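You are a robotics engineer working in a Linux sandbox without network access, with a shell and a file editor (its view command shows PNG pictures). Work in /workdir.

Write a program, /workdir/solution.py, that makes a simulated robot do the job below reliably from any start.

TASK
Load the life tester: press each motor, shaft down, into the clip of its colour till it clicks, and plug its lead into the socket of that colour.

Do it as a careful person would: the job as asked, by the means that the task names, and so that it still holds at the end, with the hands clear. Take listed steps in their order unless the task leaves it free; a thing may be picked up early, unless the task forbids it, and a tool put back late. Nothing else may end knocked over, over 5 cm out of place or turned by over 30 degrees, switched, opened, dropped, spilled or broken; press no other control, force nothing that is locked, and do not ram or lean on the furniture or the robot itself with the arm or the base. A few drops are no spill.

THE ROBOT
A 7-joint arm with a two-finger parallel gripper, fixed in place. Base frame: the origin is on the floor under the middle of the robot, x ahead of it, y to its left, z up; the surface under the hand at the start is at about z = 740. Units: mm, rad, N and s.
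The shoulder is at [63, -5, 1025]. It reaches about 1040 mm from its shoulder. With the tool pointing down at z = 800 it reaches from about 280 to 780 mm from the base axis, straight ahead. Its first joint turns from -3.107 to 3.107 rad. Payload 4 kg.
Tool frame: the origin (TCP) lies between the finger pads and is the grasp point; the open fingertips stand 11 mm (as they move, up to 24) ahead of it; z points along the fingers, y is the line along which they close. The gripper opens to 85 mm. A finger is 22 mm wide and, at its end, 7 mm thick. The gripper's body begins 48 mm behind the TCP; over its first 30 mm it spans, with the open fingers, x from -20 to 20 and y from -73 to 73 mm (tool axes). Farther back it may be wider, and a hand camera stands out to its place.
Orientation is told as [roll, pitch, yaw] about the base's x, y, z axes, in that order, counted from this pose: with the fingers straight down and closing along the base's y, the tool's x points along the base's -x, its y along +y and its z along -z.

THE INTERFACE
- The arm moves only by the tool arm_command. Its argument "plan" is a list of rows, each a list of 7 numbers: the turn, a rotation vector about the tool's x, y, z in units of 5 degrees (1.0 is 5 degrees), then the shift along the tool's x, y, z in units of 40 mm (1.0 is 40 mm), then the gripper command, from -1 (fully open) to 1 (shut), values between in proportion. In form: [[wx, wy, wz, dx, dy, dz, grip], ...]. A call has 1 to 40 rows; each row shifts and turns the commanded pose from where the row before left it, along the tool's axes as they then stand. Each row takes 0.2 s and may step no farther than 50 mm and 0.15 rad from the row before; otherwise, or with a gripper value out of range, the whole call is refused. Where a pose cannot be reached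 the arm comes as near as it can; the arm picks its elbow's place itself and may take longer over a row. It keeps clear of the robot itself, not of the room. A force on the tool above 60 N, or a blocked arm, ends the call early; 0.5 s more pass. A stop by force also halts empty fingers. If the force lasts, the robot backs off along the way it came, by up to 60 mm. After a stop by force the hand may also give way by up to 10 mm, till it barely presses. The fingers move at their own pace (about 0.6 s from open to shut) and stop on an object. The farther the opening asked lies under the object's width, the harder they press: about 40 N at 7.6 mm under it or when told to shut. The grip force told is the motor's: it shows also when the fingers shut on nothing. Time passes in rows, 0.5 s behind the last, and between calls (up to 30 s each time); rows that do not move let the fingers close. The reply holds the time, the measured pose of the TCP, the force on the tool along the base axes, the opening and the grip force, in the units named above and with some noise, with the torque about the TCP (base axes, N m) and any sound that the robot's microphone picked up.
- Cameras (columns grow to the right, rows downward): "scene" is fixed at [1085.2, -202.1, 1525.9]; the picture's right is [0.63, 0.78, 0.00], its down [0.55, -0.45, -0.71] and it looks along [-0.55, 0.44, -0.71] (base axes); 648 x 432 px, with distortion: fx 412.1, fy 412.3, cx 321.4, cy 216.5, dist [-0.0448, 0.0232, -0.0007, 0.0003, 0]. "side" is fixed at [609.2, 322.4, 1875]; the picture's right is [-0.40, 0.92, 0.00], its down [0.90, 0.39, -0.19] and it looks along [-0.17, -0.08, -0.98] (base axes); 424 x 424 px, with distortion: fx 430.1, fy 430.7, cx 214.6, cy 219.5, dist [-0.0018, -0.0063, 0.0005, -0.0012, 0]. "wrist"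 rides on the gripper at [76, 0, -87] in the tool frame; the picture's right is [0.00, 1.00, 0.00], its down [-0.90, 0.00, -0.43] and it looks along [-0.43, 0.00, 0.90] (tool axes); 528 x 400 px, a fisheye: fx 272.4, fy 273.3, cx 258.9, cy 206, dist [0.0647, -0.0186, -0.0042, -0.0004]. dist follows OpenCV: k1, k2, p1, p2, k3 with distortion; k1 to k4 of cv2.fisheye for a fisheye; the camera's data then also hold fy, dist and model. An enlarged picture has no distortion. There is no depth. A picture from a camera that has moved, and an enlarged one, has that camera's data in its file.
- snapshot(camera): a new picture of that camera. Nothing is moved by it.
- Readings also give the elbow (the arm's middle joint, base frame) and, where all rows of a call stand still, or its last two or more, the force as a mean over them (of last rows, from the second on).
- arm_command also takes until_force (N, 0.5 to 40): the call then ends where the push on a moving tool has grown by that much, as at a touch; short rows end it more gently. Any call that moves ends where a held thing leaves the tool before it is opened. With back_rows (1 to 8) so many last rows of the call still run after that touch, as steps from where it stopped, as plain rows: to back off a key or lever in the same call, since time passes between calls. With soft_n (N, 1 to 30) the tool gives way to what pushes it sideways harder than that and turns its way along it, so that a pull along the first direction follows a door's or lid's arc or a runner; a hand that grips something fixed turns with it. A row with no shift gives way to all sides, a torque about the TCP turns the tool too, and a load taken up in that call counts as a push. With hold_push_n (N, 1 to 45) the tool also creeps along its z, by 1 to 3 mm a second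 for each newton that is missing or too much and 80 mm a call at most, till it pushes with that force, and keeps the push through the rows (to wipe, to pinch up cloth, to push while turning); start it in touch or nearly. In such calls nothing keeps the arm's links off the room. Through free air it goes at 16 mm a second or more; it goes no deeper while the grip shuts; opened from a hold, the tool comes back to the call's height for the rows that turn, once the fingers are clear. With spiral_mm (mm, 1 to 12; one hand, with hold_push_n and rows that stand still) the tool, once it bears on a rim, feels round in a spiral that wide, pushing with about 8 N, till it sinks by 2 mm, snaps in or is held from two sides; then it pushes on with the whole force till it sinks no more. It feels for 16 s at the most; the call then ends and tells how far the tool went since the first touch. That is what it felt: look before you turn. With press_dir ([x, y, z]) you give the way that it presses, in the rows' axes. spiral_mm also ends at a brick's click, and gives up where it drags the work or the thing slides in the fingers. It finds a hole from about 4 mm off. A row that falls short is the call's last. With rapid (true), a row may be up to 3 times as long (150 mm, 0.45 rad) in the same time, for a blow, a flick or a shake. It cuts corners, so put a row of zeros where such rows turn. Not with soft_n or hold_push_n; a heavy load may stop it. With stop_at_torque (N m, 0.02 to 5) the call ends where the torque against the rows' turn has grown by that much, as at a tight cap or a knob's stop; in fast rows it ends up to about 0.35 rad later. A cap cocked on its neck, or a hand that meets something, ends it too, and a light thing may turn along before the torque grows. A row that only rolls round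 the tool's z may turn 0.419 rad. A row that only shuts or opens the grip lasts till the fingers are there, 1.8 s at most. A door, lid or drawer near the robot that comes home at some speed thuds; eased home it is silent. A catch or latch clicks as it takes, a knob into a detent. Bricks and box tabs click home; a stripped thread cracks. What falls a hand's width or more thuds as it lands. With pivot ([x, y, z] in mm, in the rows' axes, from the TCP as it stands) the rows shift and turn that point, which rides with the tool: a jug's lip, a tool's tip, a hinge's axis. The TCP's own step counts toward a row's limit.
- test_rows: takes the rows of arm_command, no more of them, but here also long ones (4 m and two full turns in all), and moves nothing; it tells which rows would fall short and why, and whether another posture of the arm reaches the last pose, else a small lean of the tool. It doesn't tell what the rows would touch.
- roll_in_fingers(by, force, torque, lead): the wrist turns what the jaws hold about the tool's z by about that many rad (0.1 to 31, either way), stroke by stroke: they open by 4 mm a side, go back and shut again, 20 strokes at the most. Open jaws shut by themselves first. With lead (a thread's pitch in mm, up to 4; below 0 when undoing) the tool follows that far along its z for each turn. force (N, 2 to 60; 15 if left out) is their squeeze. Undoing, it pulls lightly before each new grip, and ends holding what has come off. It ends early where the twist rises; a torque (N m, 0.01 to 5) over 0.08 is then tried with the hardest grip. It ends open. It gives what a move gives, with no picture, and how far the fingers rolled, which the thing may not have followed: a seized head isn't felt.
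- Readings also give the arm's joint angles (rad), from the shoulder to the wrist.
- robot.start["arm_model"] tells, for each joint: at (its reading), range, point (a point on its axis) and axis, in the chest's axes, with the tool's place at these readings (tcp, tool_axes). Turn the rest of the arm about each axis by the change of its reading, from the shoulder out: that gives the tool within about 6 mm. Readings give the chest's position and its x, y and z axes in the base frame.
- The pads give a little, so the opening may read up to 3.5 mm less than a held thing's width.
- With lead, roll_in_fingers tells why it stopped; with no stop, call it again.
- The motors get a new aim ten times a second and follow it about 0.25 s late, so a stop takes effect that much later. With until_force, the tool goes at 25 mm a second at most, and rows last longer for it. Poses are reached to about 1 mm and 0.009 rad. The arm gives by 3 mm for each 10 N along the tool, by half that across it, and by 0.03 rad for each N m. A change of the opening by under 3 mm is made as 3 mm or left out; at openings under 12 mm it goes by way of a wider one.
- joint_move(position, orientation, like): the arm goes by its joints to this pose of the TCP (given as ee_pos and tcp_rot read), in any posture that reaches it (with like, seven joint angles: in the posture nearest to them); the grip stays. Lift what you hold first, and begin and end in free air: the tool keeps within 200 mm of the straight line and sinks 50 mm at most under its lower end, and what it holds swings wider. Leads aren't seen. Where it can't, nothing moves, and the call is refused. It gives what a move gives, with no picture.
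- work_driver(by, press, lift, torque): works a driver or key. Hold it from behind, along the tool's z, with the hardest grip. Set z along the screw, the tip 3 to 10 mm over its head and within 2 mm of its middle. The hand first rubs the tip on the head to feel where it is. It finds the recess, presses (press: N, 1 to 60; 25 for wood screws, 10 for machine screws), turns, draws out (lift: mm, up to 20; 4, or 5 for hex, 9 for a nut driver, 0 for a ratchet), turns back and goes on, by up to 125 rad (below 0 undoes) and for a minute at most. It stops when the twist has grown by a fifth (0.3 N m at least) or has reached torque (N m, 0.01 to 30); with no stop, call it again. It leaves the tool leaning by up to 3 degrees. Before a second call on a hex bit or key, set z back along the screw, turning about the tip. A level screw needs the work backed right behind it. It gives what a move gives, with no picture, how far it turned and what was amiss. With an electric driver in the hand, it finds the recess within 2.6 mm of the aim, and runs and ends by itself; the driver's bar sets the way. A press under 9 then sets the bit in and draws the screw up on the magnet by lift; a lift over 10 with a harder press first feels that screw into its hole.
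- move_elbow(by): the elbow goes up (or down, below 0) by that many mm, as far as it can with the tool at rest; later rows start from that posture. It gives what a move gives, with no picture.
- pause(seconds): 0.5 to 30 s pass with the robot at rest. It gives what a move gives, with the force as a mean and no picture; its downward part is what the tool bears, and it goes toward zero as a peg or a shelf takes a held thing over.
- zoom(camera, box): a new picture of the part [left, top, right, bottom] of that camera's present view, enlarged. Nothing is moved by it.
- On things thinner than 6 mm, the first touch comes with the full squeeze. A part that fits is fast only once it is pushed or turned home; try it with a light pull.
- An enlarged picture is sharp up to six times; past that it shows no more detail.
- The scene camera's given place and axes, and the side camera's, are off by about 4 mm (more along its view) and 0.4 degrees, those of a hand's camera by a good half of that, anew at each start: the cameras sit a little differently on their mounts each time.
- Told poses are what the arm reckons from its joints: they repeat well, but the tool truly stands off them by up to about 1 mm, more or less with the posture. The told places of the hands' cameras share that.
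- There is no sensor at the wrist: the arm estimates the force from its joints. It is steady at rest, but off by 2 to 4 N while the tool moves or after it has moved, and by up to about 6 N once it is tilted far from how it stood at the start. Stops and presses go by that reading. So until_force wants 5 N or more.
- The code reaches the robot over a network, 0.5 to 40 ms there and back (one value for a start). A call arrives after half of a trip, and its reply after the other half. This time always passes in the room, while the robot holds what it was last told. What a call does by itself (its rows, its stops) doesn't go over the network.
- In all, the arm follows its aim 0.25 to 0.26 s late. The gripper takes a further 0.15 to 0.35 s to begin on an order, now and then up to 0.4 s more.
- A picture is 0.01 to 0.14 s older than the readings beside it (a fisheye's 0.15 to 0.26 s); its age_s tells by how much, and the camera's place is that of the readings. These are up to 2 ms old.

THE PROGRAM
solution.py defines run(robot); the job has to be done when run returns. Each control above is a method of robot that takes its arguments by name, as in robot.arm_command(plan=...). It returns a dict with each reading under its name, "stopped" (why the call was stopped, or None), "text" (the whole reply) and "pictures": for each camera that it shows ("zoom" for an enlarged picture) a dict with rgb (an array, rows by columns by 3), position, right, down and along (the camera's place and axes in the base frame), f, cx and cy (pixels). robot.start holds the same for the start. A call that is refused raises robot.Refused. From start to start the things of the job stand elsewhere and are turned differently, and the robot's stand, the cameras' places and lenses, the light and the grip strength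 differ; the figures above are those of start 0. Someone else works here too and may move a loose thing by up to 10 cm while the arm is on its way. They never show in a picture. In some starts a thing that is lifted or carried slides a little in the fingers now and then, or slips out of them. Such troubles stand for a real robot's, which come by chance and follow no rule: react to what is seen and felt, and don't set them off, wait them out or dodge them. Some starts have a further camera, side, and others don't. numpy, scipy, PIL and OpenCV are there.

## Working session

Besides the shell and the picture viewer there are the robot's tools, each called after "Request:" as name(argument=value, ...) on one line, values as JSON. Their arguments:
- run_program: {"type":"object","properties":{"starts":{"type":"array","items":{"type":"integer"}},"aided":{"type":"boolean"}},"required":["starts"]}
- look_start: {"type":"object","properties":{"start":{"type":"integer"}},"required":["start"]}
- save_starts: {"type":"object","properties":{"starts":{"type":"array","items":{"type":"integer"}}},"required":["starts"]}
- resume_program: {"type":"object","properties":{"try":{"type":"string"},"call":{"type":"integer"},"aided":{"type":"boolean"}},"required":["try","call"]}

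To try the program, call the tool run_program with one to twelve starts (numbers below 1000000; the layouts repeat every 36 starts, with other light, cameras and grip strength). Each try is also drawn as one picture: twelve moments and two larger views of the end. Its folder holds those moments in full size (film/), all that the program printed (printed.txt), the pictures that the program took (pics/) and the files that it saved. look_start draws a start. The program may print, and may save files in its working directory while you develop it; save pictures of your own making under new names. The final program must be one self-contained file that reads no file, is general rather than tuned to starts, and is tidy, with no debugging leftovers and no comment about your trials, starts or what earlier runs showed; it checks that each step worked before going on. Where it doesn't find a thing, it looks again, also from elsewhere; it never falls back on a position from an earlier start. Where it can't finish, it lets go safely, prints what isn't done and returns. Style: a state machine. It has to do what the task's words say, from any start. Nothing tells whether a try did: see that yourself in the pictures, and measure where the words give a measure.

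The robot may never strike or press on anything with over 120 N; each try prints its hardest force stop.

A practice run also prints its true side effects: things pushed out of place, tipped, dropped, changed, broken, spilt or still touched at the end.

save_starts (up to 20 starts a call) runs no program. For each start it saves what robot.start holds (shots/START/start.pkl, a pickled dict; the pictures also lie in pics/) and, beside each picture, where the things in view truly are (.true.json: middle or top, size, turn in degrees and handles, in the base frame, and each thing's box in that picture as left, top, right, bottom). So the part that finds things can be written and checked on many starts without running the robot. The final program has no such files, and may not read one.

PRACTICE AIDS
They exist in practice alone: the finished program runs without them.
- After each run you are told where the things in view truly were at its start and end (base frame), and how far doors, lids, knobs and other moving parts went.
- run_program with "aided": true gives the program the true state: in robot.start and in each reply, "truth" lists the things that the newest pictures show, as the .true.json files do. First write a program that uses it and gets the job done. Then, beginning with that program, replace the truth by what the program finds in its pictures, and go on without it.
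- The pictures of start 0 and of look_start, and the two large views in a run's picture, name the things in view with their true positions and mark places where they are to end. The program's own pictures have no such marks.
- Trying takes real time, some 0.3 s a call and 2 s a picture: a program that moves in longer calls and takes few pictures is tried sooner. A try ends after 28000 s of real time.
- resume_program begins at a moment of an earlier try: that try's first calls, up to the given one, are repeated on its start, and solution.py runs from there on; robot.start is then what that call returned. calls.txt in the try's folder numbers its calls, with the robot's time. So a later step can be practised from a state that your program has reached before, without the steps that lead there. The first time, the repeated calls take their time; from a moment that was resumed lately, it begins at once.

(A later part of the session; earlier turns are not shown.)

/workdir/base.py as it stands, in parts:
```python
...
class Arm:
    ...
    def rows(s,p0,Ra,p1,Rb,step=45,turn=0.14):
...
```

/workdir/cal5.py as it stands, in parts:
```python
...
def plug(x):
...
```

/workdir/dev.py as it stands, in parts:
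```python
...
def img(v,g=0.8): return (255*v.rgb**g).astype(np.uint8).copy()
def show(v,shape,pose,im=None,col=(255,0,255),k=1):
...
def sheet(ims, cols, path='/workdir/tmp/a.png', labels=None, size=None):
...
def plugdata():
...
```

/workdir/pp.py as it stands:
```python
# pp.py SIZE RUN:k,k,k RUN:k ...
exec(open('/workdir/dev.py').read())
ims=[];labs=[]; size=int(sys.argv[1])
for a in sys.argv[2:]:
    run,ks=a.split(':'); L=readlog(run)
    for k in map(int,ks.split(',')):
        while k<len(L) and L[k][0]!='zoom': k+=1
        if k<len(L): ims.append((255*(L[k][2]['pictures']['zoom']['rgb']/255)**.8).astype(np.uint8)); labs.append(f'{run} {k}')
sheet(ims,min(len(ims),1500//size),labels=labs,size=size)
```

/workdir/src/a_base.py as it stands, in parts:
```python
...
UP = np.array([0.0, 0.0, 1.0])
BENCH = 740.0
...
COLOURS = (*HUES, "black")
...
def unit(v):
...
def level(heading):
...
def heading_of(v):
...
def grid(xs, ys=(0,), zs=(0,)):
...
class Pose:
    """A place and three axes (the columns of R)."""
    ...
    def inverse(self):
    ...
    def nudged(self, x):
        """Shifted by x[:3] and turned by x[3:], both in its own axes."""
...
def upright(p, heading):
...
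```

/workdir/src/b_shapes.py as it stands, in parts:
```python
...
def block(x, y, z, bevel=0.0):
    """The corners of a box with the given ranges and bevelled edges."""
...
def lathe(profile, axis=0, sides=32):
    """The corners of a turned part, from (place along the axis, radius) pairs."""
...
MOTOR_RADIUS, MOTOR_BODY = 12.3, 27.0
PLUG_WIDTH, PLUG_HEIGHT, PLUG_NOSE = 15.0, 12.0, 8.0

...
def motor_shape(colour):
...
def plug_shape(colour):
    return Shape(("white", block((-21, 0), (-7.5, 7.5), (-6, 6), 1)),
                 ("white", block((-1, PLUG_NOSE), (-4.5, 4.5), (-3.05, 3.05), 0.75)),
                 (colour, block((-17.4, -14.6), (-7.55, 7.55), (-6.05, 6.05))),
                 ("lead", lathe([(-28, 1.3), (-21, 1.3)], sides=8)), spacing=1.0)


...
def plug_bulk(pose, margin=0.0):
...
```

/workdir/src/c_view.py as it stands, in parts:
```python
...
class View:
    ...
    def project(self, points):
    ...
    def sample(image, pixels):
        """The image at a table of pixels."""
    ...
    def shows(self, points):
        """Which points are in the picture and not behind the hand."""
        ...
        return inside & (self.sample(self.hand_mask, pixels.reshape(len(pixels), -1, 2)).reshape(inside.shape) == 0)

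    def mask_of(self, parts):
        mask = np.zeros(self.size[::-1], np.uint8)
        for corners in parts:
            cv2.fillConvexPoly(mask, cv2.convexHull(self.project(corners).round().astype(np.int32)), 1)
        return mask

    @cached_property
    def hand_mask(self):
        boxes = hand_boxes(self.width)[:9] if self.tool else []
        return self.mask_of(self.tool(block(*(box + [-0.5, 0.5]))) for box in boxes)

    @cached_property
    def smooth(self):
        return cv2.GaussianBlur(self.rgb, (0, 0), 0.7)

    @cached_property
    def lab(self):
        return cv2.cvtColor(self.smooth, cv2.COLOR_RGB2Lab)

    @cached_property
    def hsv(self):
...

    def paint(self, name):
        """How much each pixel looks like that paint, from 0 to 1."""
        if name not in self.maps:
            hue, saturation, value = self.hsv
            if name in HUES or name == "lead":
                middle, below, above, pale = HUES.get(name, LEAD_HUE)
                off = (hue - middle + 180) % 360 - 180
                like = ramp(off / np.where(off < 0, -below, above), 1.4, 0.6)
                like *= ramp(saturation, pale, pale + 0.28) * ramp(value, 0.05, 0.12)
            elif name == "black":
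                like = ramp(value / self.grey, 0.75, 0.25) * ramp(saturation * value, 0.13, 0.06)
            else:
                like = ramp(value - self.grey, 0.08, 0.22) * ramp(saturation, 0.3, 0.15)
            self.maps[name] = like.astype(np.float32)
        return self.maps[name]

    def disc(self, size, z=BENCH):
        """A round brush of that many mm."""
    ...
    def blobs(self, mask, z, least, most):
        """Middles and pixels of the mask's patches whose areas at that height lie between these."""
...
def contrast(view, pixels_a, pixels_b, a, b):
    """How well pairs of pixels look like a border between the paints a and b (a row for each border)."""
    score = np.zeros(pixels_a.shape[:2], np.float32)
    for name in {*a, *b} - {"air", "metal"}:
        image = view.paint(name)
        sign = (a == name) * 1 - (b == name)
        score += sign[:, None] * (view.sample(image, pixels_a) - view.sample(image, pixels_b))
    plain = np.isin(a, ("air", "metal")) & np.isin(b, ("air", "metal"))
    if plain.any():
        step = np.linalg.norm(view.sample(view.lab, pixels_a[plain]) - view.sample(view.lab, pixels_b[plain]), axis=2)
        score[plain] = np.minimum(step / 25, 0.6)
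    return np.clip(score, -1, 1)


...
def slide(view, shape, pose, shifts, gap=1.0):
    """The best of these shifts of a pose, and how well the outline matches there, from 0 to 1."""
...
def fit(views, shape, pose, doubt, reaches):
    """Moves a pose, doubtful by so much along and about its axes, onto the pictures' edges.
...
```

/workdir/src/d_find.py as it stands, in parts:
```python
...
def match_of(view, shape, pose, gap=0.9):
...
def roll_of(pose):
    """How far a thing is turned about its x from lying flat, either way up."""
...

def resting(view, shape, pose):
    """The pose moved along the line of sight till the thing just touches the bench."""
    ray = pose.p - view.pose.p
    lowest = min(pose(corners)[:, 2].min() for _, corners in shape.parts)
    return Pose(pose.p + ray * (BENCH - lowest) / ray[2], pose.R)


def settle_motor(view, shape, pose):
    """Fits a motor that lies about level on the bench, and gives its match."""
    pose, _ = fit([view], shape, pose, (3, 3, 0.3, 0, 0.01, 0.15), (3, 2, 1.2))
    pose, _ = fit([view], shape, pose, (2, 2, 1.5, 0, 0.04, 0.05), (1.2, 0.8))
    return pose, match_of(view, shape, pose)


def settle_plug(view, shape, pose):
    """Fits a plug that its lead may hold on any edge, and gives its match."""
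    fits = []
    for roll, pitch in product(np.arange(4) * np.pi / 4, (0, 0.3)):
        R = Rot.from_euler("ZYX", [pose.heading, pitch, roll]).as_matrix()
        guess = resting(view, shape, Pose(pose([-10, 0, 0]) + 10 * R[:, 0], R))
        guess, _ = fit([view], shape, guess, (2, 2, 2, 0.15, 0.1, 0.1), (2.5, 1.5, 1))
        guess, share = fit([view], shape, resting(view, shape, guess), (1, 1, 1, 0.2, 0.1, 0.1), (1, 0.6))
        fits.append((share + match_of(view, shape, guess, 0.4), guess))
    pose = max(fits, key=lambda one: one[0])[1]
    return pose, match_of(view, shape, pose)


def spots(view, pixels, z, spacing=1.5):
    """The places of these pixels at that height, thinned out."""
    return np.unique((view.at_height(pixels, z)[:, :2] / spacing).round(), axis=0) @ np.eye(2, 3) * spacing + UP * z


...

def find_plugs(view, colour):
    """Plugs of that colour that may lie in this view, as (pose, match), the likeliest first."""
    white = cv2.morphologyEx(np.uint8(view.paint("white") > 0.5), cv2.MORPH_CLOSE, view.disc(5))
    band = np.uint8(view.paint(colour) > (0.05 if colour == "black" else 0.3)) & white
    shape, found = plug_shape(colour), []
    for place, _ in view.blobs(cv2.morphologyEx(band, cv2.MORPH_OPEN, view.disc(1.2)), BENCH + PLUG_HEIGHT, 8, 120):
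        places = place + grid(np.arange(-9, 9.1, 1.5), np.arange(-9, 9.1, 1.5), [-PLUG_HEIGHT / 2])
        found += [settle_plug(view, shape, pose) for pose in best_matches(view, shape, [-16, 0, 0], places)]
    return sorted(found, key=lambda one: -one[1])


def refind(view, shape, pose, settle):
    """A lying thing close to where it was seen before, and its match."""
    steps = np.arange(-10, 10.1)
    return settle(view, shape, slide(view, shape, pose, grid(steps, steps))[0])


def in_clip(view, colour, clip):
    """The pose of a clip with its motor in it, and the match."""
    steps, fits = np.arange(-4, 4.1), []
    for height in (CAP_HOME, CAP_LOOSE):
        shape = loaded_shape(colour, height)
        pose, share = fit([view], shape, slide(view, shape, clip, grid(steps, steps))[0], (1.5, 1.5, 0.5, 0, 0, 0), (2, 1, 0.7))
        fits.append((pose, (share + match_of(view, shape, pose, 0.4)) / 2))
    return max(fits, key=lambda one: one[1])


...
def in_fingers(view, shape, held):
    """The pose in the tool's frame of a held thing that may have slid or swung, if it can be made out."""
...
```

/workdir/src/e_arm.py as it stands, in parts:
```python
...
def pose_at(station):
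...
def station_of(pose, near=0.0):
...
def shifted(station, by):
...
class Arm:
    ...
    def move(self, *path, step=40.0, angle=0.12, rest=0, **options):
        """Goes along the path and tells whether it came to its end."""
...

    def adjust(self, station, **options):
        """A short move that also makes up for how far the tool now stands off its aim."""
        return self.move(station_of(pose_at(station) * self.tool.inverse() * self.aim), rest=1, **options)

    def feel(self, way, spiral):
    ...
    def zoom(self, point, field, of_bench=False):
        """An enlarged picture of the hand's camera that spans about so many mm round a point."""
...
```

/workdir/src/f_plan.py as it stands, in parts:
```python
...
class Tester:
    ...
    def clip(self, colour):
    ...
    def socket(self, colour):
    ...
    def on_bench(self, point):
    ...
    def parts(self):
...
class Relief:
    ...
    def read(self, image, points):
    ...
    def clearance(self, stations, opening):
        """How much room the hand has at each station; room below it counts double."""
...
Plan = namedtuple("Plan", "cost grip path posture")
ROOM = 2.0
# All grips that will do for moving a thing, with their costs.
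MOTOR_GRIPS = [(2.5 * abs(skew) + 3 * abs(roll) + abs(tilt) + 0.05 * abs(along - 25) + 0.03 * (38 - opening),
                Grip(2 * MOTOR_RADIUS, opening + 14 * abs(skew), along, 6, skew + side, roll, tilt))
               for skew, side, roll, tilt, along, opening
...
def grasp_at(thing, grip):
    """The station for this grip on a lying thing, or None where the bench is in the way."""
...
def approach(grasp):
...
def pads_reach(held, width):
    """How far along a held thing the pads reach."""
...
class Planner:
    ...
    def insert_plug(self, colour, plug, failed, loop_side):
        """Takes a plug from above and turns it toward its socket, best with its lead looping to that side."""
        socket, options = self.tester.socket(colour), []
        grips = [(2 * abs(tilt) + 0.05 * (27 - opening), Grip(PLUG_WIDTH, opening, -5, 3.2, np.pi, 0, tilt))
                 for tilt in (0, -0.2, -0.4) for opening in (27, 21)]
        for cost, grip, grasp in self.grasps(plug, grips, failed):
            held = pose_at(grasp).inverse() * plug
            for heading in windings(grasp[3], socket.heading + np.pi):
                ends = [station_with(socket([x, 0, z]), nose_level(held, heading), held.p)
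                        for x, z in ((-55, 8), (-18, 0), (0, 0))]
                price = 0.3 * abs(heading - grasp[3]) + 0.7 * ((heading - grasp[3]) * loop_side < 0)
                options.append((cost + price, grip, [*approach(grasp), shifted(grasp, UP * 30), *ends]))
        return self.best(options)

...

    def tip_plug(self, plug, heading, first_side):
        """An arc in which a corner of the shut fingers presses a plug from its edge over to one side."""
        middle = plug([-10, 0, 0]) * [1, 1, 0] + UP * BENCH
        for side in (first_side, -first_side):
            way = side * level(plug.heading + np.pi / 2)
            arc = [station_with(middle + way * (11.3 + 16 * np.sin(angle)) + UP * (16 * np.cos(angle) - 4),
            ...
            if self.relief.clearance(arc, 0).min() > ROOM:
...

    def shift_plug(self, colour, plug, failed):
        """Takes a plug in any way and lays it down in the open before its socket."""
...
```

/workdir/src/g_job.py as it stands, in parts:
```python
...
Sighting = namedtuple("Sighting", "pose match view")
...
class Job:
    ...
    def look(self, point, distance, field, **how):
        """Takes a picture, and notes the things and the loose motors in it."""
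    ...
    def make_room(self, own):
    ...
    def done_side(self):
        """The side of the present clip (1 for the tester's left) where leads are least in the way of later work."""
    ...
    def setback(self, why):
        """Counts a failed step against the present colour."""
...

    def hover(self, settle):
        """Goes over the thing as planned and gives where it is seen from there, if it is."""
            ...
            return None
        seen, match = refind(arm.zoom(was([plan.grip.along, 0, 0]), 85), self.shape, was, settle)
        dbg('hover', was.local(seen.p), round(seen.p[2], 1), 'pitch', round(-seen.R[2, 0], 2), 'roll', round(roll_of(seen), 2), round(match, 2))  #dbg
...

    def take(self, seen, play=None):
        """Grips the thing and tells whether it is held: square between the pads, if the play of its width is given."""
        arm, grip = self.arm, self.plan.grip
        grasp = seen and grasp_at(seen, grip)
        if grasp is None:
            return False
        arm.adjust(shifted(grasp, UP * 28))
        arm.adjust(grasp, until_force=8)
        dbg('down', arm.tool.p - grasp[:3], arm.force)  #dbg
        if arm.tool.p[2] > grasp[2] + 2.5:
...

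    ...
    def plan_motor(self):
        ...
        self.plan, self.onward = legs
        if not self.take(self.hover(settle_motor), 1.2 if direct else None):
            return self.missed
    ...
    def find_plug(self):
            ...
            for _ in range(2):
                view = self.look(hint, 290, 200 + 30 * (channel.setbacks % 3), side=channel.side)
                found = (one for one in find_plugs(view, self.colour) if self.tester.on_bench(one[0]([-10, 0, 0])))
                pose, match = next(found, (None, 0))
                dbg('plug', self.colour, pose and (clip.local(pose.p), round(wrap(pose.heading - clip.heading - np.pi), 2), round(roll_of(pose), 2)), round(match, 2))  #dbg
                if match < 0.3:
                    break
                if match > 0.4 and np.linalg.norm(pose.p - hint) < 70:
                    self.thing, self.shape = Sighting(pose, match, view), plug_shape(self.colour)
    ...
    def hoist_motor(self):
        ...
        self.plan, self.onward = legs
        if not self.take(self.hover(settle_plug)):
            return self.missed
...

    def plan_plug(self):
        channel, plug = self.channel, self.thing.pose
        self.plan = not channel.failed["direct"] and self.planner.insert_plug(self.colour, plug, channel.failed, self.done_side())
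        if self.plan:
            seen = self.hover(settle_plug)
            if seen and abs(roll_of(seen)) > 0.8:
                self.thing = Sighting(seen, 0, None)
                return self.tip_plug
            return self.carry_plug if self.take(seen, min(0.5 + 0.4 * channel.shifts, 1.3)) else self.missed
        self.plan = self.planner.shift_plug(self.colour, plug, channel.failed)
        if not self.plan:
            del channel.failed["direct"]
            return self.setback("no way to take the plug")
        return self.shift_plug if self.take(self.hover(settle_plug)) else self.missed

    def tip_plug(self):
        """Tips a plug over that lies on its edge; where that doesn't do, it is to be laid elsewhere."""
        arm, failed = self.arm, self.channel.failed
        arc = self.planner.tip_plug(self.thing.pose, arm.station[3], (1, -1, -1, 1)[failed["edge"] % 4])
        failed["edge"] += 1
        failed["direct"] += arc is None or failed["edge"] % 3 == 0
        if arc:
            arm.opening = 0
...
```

View /workdir/tmp/a.png

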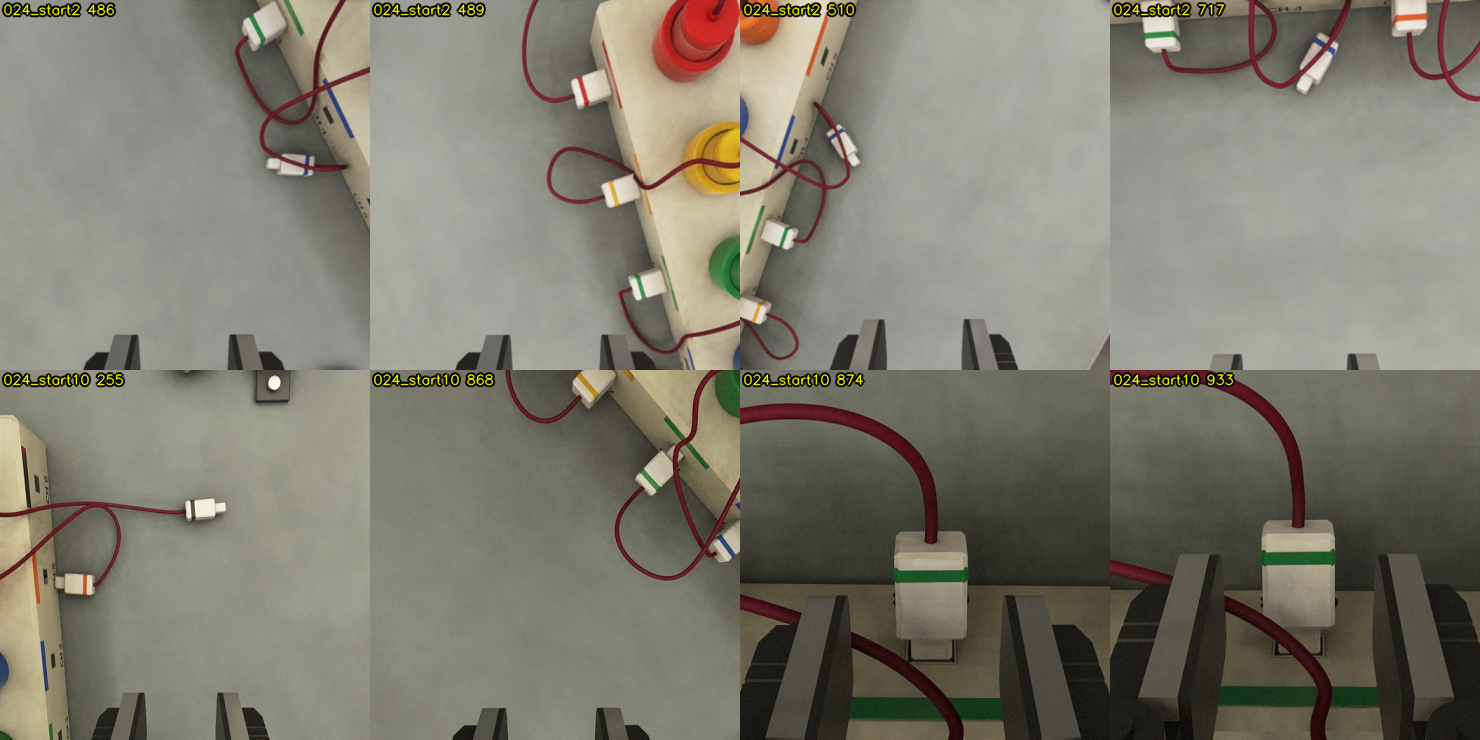

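```bash
cd /workdir && cp -r src src_old3 && cat > t16.py <<'EOF'
# plug finder vs truth: t16.py kind step [run-filter]
exec(open('/workdir/dev.py').read())
D=[o for o in plugdata() if o['kind']==sys.argv[1] and (len(sys.argv)<4 or sys.argv[3] in o['run']+':')]
step=int(sys.argv[2]); ims=[];labs=[]; rows=[]; t0=time.time()
for o in D[::step]:
    v=o['mk'](); t=o['truth']; f=find_plugs(v,o['col'])
    vis=t is not None and v.shows(np.array(t['centre'])+grid((-12,12),(-12,12))).all()
    err=f[0][0]([-6.5,0,0])-t['centre'] if f and t else None
    rows.append((o['run'][4:],o['k'],o['col'],vis,f and round(f[0][1],2),err, f and round(roll_of(f[0][0]),2), f and round(-f[0][0].R[2,0],2), t and t['tilt'],[round(m,2) for _,m in f[1:]]))
    bad=(vis and (not f or f[0][1]<0.55)) or (err is not None and f[0][1]>0.4 and np.linalg.norm(err)>(4 if sys.argv[1]=='hover' else 9)) or (o['col']=='black' and sys.argv[1]=='hover' and (not f or f[0][1]<.6))
    if bad:
        print(*rows[-1]); ims.append(show(v,plug_shape(o['col']),f[0][0]) if f else img(v)); labs.append(f"{o['run'][4:]} {o['k']} {o['col']}")
E=np.array([r[5] for r in rows if r[5] is not None and r[3]])
print(len(rows),'views',round((time.time()-t0)/len(rows),1),'s each; vis',sum(r[3] for r in rows),'median err',np.median(E,0),np.median(abs(E),0),'match',np.percentile([r[4] or 0 for r in rows if r[3]],[5,25,50]))
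if ims: sheet(ims[:15],5,labels=labs,size=300)
EOF
python - <<'EOF'
import re
p='/workdir/src/c_view.py'; s=open(p).read()
s=s.replace('''    def paint(self, name):''','''    @cached_property
    def whiteness(self):
        """Rises by about 1 from any other paint to white, in the shade too."""
        return np.log(self.smooth.min(2) + 0.03) / 0.35

    def paint(self, name):''')
s=s.replace('''        image = view.paint(name)
        sign''','''        image = view.whiteness if name == "white" else view.paint(name)
        sign''')
open(p,'w').write(s)
p='/workdir/src/d_find.py'; s=open(p).read()
a=s.index('def settle_plug'); b=s.index('def spots')
s=s[:a]+s[b:]
a=s.index('def resting'); b=s.index('def settle_motor')
s=s[:a]+s[b:]
a=s.index('def find_plugs'); b=s.index('def refind')
s=s[:a]+'''def lifted(view, pose, lift):
    """A plug's pose moved along the line of sight till it is so high over the bench."""
    ray = pose([BAND, 0, 0]) - view.pose.p
    lowest = min(pose(corners)[:, 2].min() for _, corners in plug_shape("black").parts[:2])
    return Pose(pose.p + ray * (BENCH + lift - lowest) / ray[2], pose.R)


def settle_plug(view, shape, pose, lift):
    """Fits a plug that its lead may hold on any edge; gives it with a rating."""
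    fits = []
    for roll in np.arange(4) * np.pi / 4:
        guess, _ = fit([view], shape, lifted(view, pose.nudged([0, 0, 0, roll, 0, 0]), lift),
                       (*[2 + lift / 4] * 3, 0.15, 0.15, 0.15), (2.5, 1.5, 1))
        guess, share = fit([view], shape, guess if lift else lifted(view, guess, 0), (1, 1, 1, 0.2, 0.1, 0.1), (1, 0.6))
        fits.append((guess, share + match_of(view, shape, guess, 0.4) - 0.06 * (lift > 0)))
    return max(fits, key=lambda one: one[1])


def band_colour(view, plug):
    ring = plug(lathe([(BAND, 7)]))
    facing = ring[unit(ring - plug([BAND, 0, 0])) @ unit(view.pose.p - plug.p) > 0.3]
    return max(COLOURS, key=lambda colour: view.sample(view.paint(colour), view.project(facing[None])).sum() if len(facing) else 0)


def find_plugs(view, colour):
    """Plugs of that colour that may lie, lean or hang in this view, as (pose, match), the likeliest first."""
    white = cv2.morphologyEx(view.whiteness, cv2.MORPH_TOPHAT, view.disc(26)) > 0.6
    white = cv2.morphologyEx(cv2.morphologyEx(np.uint8(white), cv2.MORPH_OPEN, view.disc(1.5)), cv2.MORPH_CLOSE, view.disc(7))
    band = np.uint8(view.paint(colour) > (0.05 if colour == "black" else 0.3)) & white
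    band = cv2.morphologyEx(cv2.morphologyEx(band, cv2.MORPH_OPEN, view.disc(1.2)), cv2.MORPH_CLOSE, view.disc(5))
    shape, found, steps = plug_shape(colour), [], np.arange(-7.5, 7.6, 1.5)
    for place, _ in view.blobs(band, BENCH + PLUG_HEIGHT, 6, 170):
        guesses = []
        for heading, pitch, lift in product(np.arange(24) * np.pi / 12, (0, -0.5, 0.5, -1, 1), (0, 10, 22)):
            R = Rot.from_euler("ZY", [heading, pitch]).as_matrix()
            pose = lifted(view, Pose(place - R[:, 0] * BAND, R), lift)
            guesses.append((*slide(view, shape, pose, grid(steps, steps), gap=1.4), lift))
        guesses.sort(key=lambda guess: -guess[1])
        tried = [next(guess for guess in guesses if guess[2] == lift) for lift in (0, 10, 22)]
        tried.append(next(guess for guess in guesses if guess[2] == 0 and abs(guess[0].R[2, 0]) < 0.1))
        pose, _ = max((settle_plug(view, shape, pose, lift) for pose, _, lift in tried), key=lambda one: one[1])
        if band_colour(view, pose) == colour:
            found.append((pose, match_of(view, shape, pose)))
    return sorted(found, key=lambda one: -one[1])


'''+s[b:]
open(p,'w').write(s)
p='/workdir/src/b_shapes.py'; s=open(p).read()
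s=s.replace('PLUG_WIDTH, PLUG_HEIGHT, PLUG_NOSE = 15.0, 12.0, 8.0','PLUG_WIDTH, PLUG_HEIGHT, PLUG_NOSE, BAND = 15.0, 12.0, 8.0, -16.0')
s=s.replace('block((-17.4, -14.6),','block((BAND - 1.4, BAND + 1.4),')
open(p,'w').write(s)
EOF
(timeout 550 python t16.py hover 3 > tmp/h.txt 2>&1; cp tmp/a.png tmp/h.png) ; cat tmp/h.txt
```

```text
34 views 2.5 s each; vis 25 median err [-0.47  0.16  0.75] [0.66 0.28 0.78] match [0.87 0.91 0.94]
```

```bash
cd /workdir && sed -i "s#sheet(ims\[:15\],5,#sheet(ims[:15],5,path='/workdir/tmp/'+sys.argv[1]+'.png',#" t16.py && export OMP_NUM_THREADS=1 && (timeout 570 python t16.py hover 1 > tmp/h.txt 2>&1 & timeout 570 python t16.py plug 2 > tmp/p.txt 2>&1; wait); cat tmp/h.txt tmp/p.txt | cut -c1-150
```

```text
start10 821 black False [] None [] [] None []
start10 915 black False [] None [] [] None []
101 views 2.4 s each; vis 78 median err [-0.66  0.08  0.75] [0.73 0.37 0.77] match [0.86 0.91 0.94]
start0 581 yellow True 0.57 [-5.38 -3.68 22.6 ] 1.0 -0.89 150 []
start0 753 yellow True 0.25 [71.19 53.51 -9.01] 0.71 -0.02 150 []
start0 777 yellow True 0.19 [49.96 45.96  0.05] 1.46 0.08 150 []
start0 783 yellow True 0.25 [58.6  50.57 14.47] 1.53 0.52 150 []
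start0 789 yellow True 0.31 [52.76 32.38 -4.49] 1.4 -0.49 150 []
start0 807 yellow True 0.19 [69.92 54.35 -9.1 ] 0.7 -0.01 150 []
start0 813 yellow True [] None [] [] 150 []
start0 819 yellow True [] None [] [] 150 []
start0 867 yellow True 0.24 [71.47 53.87 -9.24] 0.69 -0.01 150 []
start0 891 yellow True [] None [] [] 150 []
start0 897 yellow True 0.24 [51.34 49.41 -9.24] 1.4 0.13 150 []
start0 903 yellow True [] None [] [] 150 []
start0 921 yellow True 0.21 [47.35 50.37 -9.73] -1.52 -0.06 150 []
start0 927 yellow True [] None [] [] 150 []
start0 933 yellow True [] None [] [] 150 []
start10 871 green True 0.82 [ -1.01  -2.85 -15.8 ] -1.17 0.07 99 [0.3]
start10 882 green True 0.83 [ -1.62  -1.66 -18.07] 0.13 0.07 99 []
start10 938 green True 0.85 [  4.06   2.25 -15.7 ] -0.14 -0.2 99 [0.31]
start2 519 blue True 0.49 [-2.12 -5.44  2.32] -0.13 -0.27 90 []
start2 726 blue False 0.65 [10.39 -8.94 -0.83] 0.01 0.04 90 []
start2 768 blue True 0.48 [-2.33 -5.37  2.08] -0.14 -0.27 90 []
start2 810 blue True 0.47 [-1.39 -5.22  3.83] 1.45 -0.29 90 []
125 views 2.3 s each; vis 68 median err [-0.99  0.31  0.32] [1.22 0.95 0.76] match [0.   0.55 0.91]
```

View /workdir/tmp/plug.png

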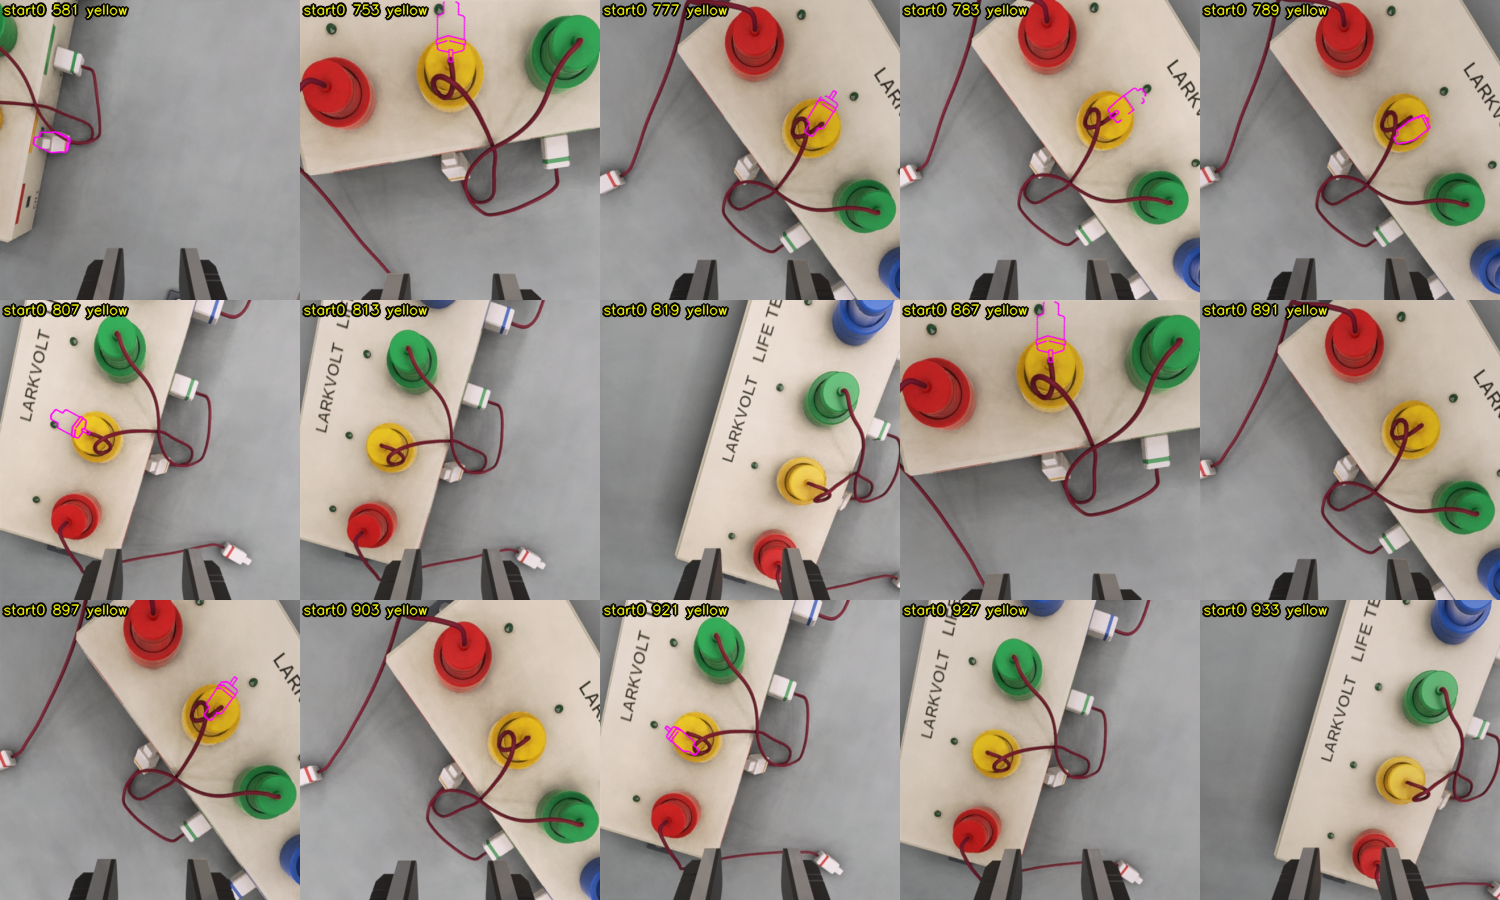

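```bash
cd /workdir && python pp.py 300 024_start10:821,915,818
```

```text
(no output)
```

View /workdir/tmp/a.png

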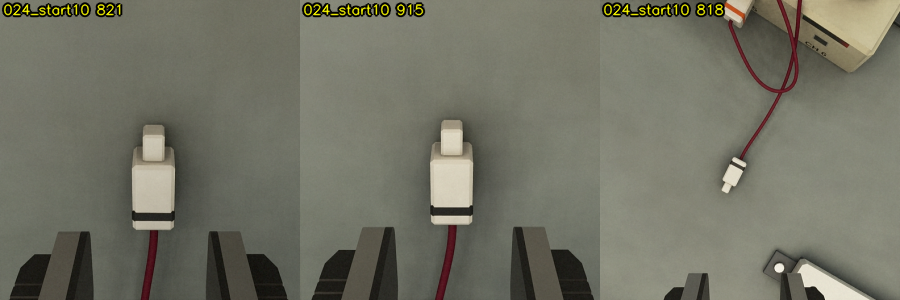

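```bash
cd /workdir && python - <<'EOF'
exec(open('dev.py').read())
o=[o for o in plugdata() if o['k']==821 and '10' in o['run']][0]; view=o['mk'](); colour='black'
w0 = cv2.morphologyEx(view.whiteness, cv2.MORPH_TOPHAT, view.disc(26)) > 0.6
white = cv2.morphologyEx(cv2.morphologyEx(np.uint8(w0), cv2.MORPH_OPEN, view.disc(1.5)), cv2.MORPH_CLOSE, view.disc(7))
band = np.uint8(view.paint(colour) > (0.05 if colour == "black" else 0.3)) & white
band2 = cv2.morphologyEx(cv2.morphologyEx(band, cv2.MORPH_OPEN, view.disc(1.2)), cv2.MORPH_CLOSE, view.disc(5))
print([(p,len(x)) for p,x in view.blobs(band2, BENCH + PLUG_HEIGHT, 1, 1700)])
sheet([np.dstack([np.uint8(m)*255]*3) for m in (w0,white,band,band2)],4,size=250)
_b=band_colour
def band_colour(v,p): print(p.p,p.heading,match_of(v,plug_shape('black'),p),_b(v,p)); return _b(v,p)
find_plugs(view,'black')
EOF
```

```text
[(array([620.78, 133.05, 752.  ]), 134), (array([645.04, 157.07, 752.  ]), 12326)]
```

View /workdir/tmp/a.png

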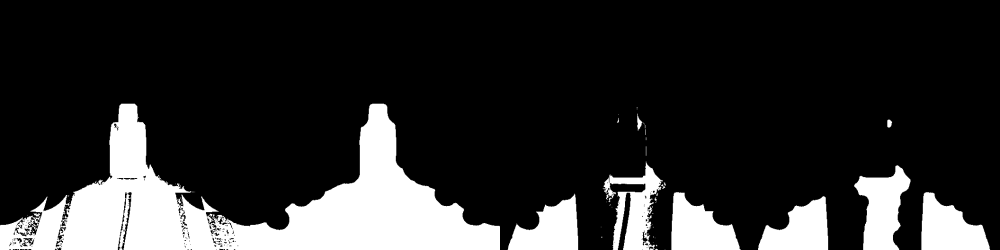

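```bash
cd /workdir && python - <<'EOF'
p='/workdir/src/d_find.py'; s=open(p).read()
s=s.replace('''    white = cv2.morphologyEx(view.whiteness, cv2.MORPH_TOPHAT, view.disc(26)) > 0.6
''','''    white = (cv2.morphologyEx(view.whiteness, cv2.MORPH_TOPHAT, view.disc(26)) > 0.6) & (view.hsv[2] > 1.1 * view.grey)
''')
open(p,'w').write(s)
EOF
cat > t17.py <<'EOF'
exec(open('/workdir/dev.py').read())
def dbg(*a): print('   ',*a,end=' ')
for o in plugdata():
    if o['kind']=='in_fingers':
        v=o['mk'](); _,p,R=o['held']; print(o['run'][4:],o['k'],o['col'],end='')
        h=in_fingers(v,plug_shape(o['col']),Pose(p,R)); print('->',h and round(pads_reach(h,15),1))
EOF
export OMP_NUM_THREADS=1 && (timeout 570 python t16.py hover 1 > tmp/h.txt 2>&1 & timeout 570 python t17.py > tmp/p.txt 2>&1; wait); cat tmp/h.txt tmp/p.txt | cut -c1-150
```

```text
101 views 2.1 s each; vis 78 median err [-0.66  0.08  0.73] [0.7  0.36 0.77] match [0.86 0.91 0.94]
start0 105 black    in_fingers [19.02  9.35] [19.03  9.35] [-0.32  0.29 -0.85] -0.0 -> -4.1
start0 171 orange    in_fingers [18.49  8.95] [18.45  8.95] [ 0.16  0.32 -0.91] -0.0 -> -4.7
start0 305 blue    in_fingers [19.5   9.78] [19.4   9.68] [-0.17  0.38 -0.49] -0.0 -> -5.0
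start0 406 green    in_fingers [17.41  8.21] [18.65  9.25] [-1.28  0.26  0.71] -0.01 -> -4.4
start0 542 yellow    in_fingers [18.52  9.46] [18.51  9.46] [ 0.22  0.22 -0.68] 0.0 -> -5.1
start10 217 orange    in_fingers [16.33  8.04] [16.34  8.11] [-0.12  0.19 -0.09] 0.0 -> -5.0
start10 235 orange    in_fingers [16.01  8.11] [16.11  8.24] [ 0.65  0.28 -0.35] 0.01 -> -5.5
start10 268 orange    in_fingers [14.43  6.81] [14.33  6.71] [ 2.67 -0.07 -1.17] 0.02 -> -5.7
start10 413 blue    in_fingers [18.69  9.13] [19.05  9.43] [ 0.04  0.01 -1.29] 0.01 -> -4.1
start10 575 green    in_fingers [18.93  9.61] [18.95  9.62] [ 0.34  0.25 -1.99] 0.01 -> -4.0
start10 586 green    in_fingers [9.05 4.52] [19.11  9.44] [-1.7  -0.08  1.  ] 0.09 -> -0.0
start10 675 yellow    in_fingers [19.04  9.32] [18.97  9.24] [ 0.18 -0.03 -0.46] 0.0 -> -4.6
start10 792 red    in_fingers [17.43  8.38] [17.96  8.78] [-0.68  0.11 -0.85] -0.0 -> -4.2
start10 857 green    in_fingers [10.04  5.31] [17.64  9.45] [0.05 0.33 9.6 ] 0.55 -> -1.5
start2 103 red    in_fingers [19.42  9.71] [19.42  9.71] [ 0.54 -0.03 -0.42] 0.0 -> -5.1
start2 203 yellow    in_fingers [19.32  9.62] [19.34  9.62] [-0.13  0.07  1.1 ] -0.0 -> -5.2
start2 351 green    in_fingers [15.87  6.49] [15.99  6.53] [ 0.89 -0.23 -1.98] -0.0 -> -4.8
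start2 608 orange    in_fingers [18.93  9.24] [19.37  9.69] [ 0.28  0.22 -0.63] 0.01 -> -4.4
start2 704 black    in_fingers [19.46  9.71] [19.46  9.71] [ 0.71 -0.01 -0.76] 0.0 -> -5.3
start3 79 black    in_fingers [19.07  9.42] [19.09  9.43] [ 0.33  0.09 -0.67] 0.0 -> -5.2
start3 369 blue    in_fingers [17.63  8.67] [18.16  8.92] [-0.5   0.14 -0.01] -0.01 -> -4.9
start3 606 yellow    in_fingers [19.34  9.71] [19.3   9.67] [-0.3   0.1  -0.49] -0.01 -> -5.5
start3 747 red    in_fingers [14.66  5.62] [14.74  5.7 ] [-0.    0.3   2.03] 0.0 -> -4.0
start3 894 green    in_fingers [17.65  8.52] [18.02  8.89] [ 0.03  0.15 -0.84] 0.0 -> -5.1
```

```bash
cd /workdir && cat rp.py && python - <<'EOF'
p='/workdir/src/d_find.py'; s=open(p).read()
a=s.index('def refind'); b=s.index('def in_clip')
s=s[:a]+'''def refind_motor(view, colour, pose):
    """A motor close to where it was seen before, and its match."""
    shape, steps = motor_shape(colour), np.arange(-10, 10.1)
    return settle_motor(view, shape, slide(view, shape, pose, grid(steps, steps))[0])


def refind_plug(view, colour, pose):
    return next(iter(find_plugs(view, colour)), (pose, 0.0))


def lead_before(view, socket):
    """Whether a lead hangs across a socket."""
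    points = socket(grid([-2], np.arange(-9, 9.1), np.arange(-7, 7.1)))
    return (view.sample(view.paint("lead"), view.project(points[None])) > 0.6).sum() > 8


'''+s[b:]
open(p,'w').write(s)

p='/workdir/src/e_arm.py'; s=open(p).read()
s=s.replace('''    def adjust(self, station, **options):
        """A short move that also makes up for how far the tool now stands off its aim."""
        return self.move(station_of(pose_at(station) * self.tool.inverse() * self.aim), rest=1, **options)
''','''    def adjust(self, *path, **options):
        """A short move that also makes up for how far the tool now stands off its aim."""
        off = self.tool.inverse() * self.aim
        return self.move(*(station_of(pose_at(to) * off, path[0][3]) for to in path), rest=1, **options)
''')
open(p,'w').write(s)

p='/workdir/src/f_plan.py'; s=open(p).read()
a=s.index('    def tip_plug'); b=s.index('    def shift_plug')
s=s[:a]+'''    def roll_in(self, plug, grip, other_way):
        """An arc in which a pad's corner presses a rolled plug flat between the pads, and how it then lies."""
        left, upper = level(plug.heading + np.pi / 2), plug.R[:, 1] * np.sign(plug.R[2, 1])
        lean = np.arctan2(upper @ left, upper[2])
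        sides = np.copysign(1, lean) * np.array([1, -1] if abs(lean) < 0.3 else [1])
        for side in sides[::-1] if other_way else sides:
            way = side * left
            pivot = plug.p * [1, 1, 0] + UP * BENCH + way * (5.5 * np.cos(lean) - 7.5 * np.sin(side * lean))
            flat = upright(pivot + 6 * way + UP * PLUG_HEIGHT / 2, plug.heading)
            corner = [16 * (way * np.sin(angle) + UP * np.cos(angle)) for angle in np.linspace(side * lean - 0.35, 1.12, 8)]
            arc = [shifted(grasp_at(flat, grip), at - corner[-1]) for at in corner]
            if self.relief.clearance(arc, CAGE).min() > 0:
                return flat, arc
        return None, None

'''+s[b:]
s=s.replace('''ROOM = 2.0
''','''ROOM = 2.0
# An opening in which a flat plug has room, but can't roll.
CAGE = 17.0
''')
s=s.replace('''                options.append((cost + price, grip, [*approach(grasp), shifted(grasp, UP * 30), *ends]))''',
'''                options.append((cost + price, grip, [*approach(grasp), shifted(grasp, UP * 30), *ends]))''')
s=s.replace("0.7 * ((heading - grasp[3]) * loop_side < 0)","1.2 * ((heading - grasp[3]) * loop_side < -1)")
open(p,'w').write(s)

p='/workdir/src/g_job.py'; s=open(p).read()
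s=s.replace("def hover(self, settle):","def hover(self, refind):")
s=s.replace("refind(arm.zoom(was([plan.grip.along, 0, 0]), 85), self.shape, was, settle)","refind(arm.zoom(was([plan.grip.along, 0, 0]), 85), self.colour, was)")
s=s.replace("hover(settle_motor)","hover(refind_motor)").replace("hover(settle_plug)","hover(refind_plug)")
s=s.replace('''    def take(self, seen, play=None):
        """Grips the thing and tells whether it is held: square between the pads, if the play of its width is given."""
        arm, grip = self.arm, self.plan.grip
        grasp = seen and grasp_at(seen, grip)
        if grasp is None:
            return False
        arm.adjust(shifted(grasp, UP * 28))
        arm.adjust(grasp, until_force=8)
''','''    def take(self, seen, play=None, arc=None):
        """Grips the thing and tells whether it is held: square between the pads, if the play of its width is given."""
        arm, grip = self.arm, self.plan.grip
        grasp = seen and grasp_at(seen, grip)
        if grasp is None:
            return False
        if arc:
            arm.opening = CAGE
            arm.adjust(shifted(arc[0], UP * 20), step=6)
            arm.adjust(*arc, step=2, until_force=22)
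        else:
            arm.adjust(shifted(grasp, UP * 28))
            arm.adjust(grasp, until_force=8)
''')
s=s.replace('''                view = self.look(hint, 290, 200 + 30 * (channel.setbacks % 3), side=channel.side)
''','''                lean = 0.35 * level(heading_of(clip.p - hint) + channel.side)
                view = self.look(hint, 290, 200 + 30 * (channel.setbacks % 3), side=channel.side, lean=lean)
''')
s=s.replace("if self.tester.on_bench(one[0]([-10, 0, 0])))","if self.tester.on_bench(one[0]([BAND, 0, 0])))")
s=s.replace('''                if match < 0.3:
                    break
                if match > 0.4 and''','''                if match < 0.35:
                    break
                if match > 0.45 and''')
a=s.index('    def plan_plug'); b=s.index('    def shift_plug')
s=s[:a]+'''    def plan_plug(self):
        """Takes the plug by its narrow sides where that can be done, else in any way to lay it in the open."""
        channel, plug = self.channel, self.thing.pose
        direct = not channel.failed["direct"] and self.planner.insert_plug(self.colour, plug, channel.failed, self.done_side())
        self.plan = direct or self.planner.shift_plug(self.colour, plug, channel.failed)
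        if not self.plan:
            del channel.failed["direct"]
            return self.setback("no way to take the plug")
        seen, arc = self.hover(refind_plug), None
        if seen and self.thing.view and np.linalg.norm(plug_bulk(seen).mean(0) - plug_bulk(plug).mean(0)) + 30 * np.linalg.norm(seen.R[:, 0] - plug.R[:, 0]) > 14:
            self.thing = Sighting(seen, self.thing.match, None)
            self.make_room(np.vstack([plug_bulk(seen, 3), plug_bulk(plug, 3)]))
            return self.plan_plug
        if not direct:
            return self.shift_plug if self.take(seen) else self.missed
        if seen and abs(roll_of(seen)) > 0.25 and seen.p[2] < BENCH + 14 and abs(seen.R[2, 0]) < 0.3:
            seen, arc = self.planner.roll_in(seen, self.plan.grip, channel.failed["roll"] % 2)
            channel.failed["roll"] += 1
            channel.failed["direct"] += not seen or channel.failed["roll"] % 3 == 0
        return self.carry_plug if self.take(seen, 0.9, arc) else self.missed

'''+s[b:]
open(p,'w').write(s)
EOF
grep -n "def missed" -A6 src/g_job.py
```

```text
# replays a run's own solution.py against its log and keeps the inputs of in_fingers
import sys,pickle,glob,cv2,numpy as np
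run=sys.argv[1]
L=pickle.load(open(f'runs/{run}/log.pkl','rb'))
for n,kw,r in L:
    if isinstance(r,dict):
        for p in r.get('pictures',{}).values(): p['rgb']=cv2.imdecode(p['rgb'],1)
src=open(f'runs/{run}/solution.py').read()
G={'__name__':'x'}; exec(src[:src.index('import pickle as _pk')],G)
G['dbg']=lambda *a:None; G['TRUTH']=lambda n:None
class R:
    class Refused(Exception): pass
    start=L[0][2]; k=0
    def __getattr__(s,name):
        def call(**kw):
            R.k+=1; n,_,r=L[R.k]; assert n==name,(R.k,n,name)
            if isinstance(r,str): raise R.Refused(r)
            return r
        return call
out=[]; f=G['in_fingers']
def hook(view,shape,held):
    out.append((run,R.k,list(map(str,shape.paints)),held.p,held.R)); return f(view,shape,held)
G['in_fingers']=hook
try: G['run'](R())
except Exception as e: print('stop',repr(e))
pickle.dump(out,open(f'tmp/held_{run}.pkl','wb')); print(run,len(out))
206:    def missed(self):
207-        """The grip didn't take: lets go, and makes the next try a different one."""
208-        self.channel.failed.update([self.plan.grip[2:]] + ["direct"] * (self.arm.opening == 0 and self.holding()))
209-        self.arm.grip(self.plan.grip.opening)
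210-        return self.setback("missed")
211-
212-    def see_held(self, view, furthest):
```

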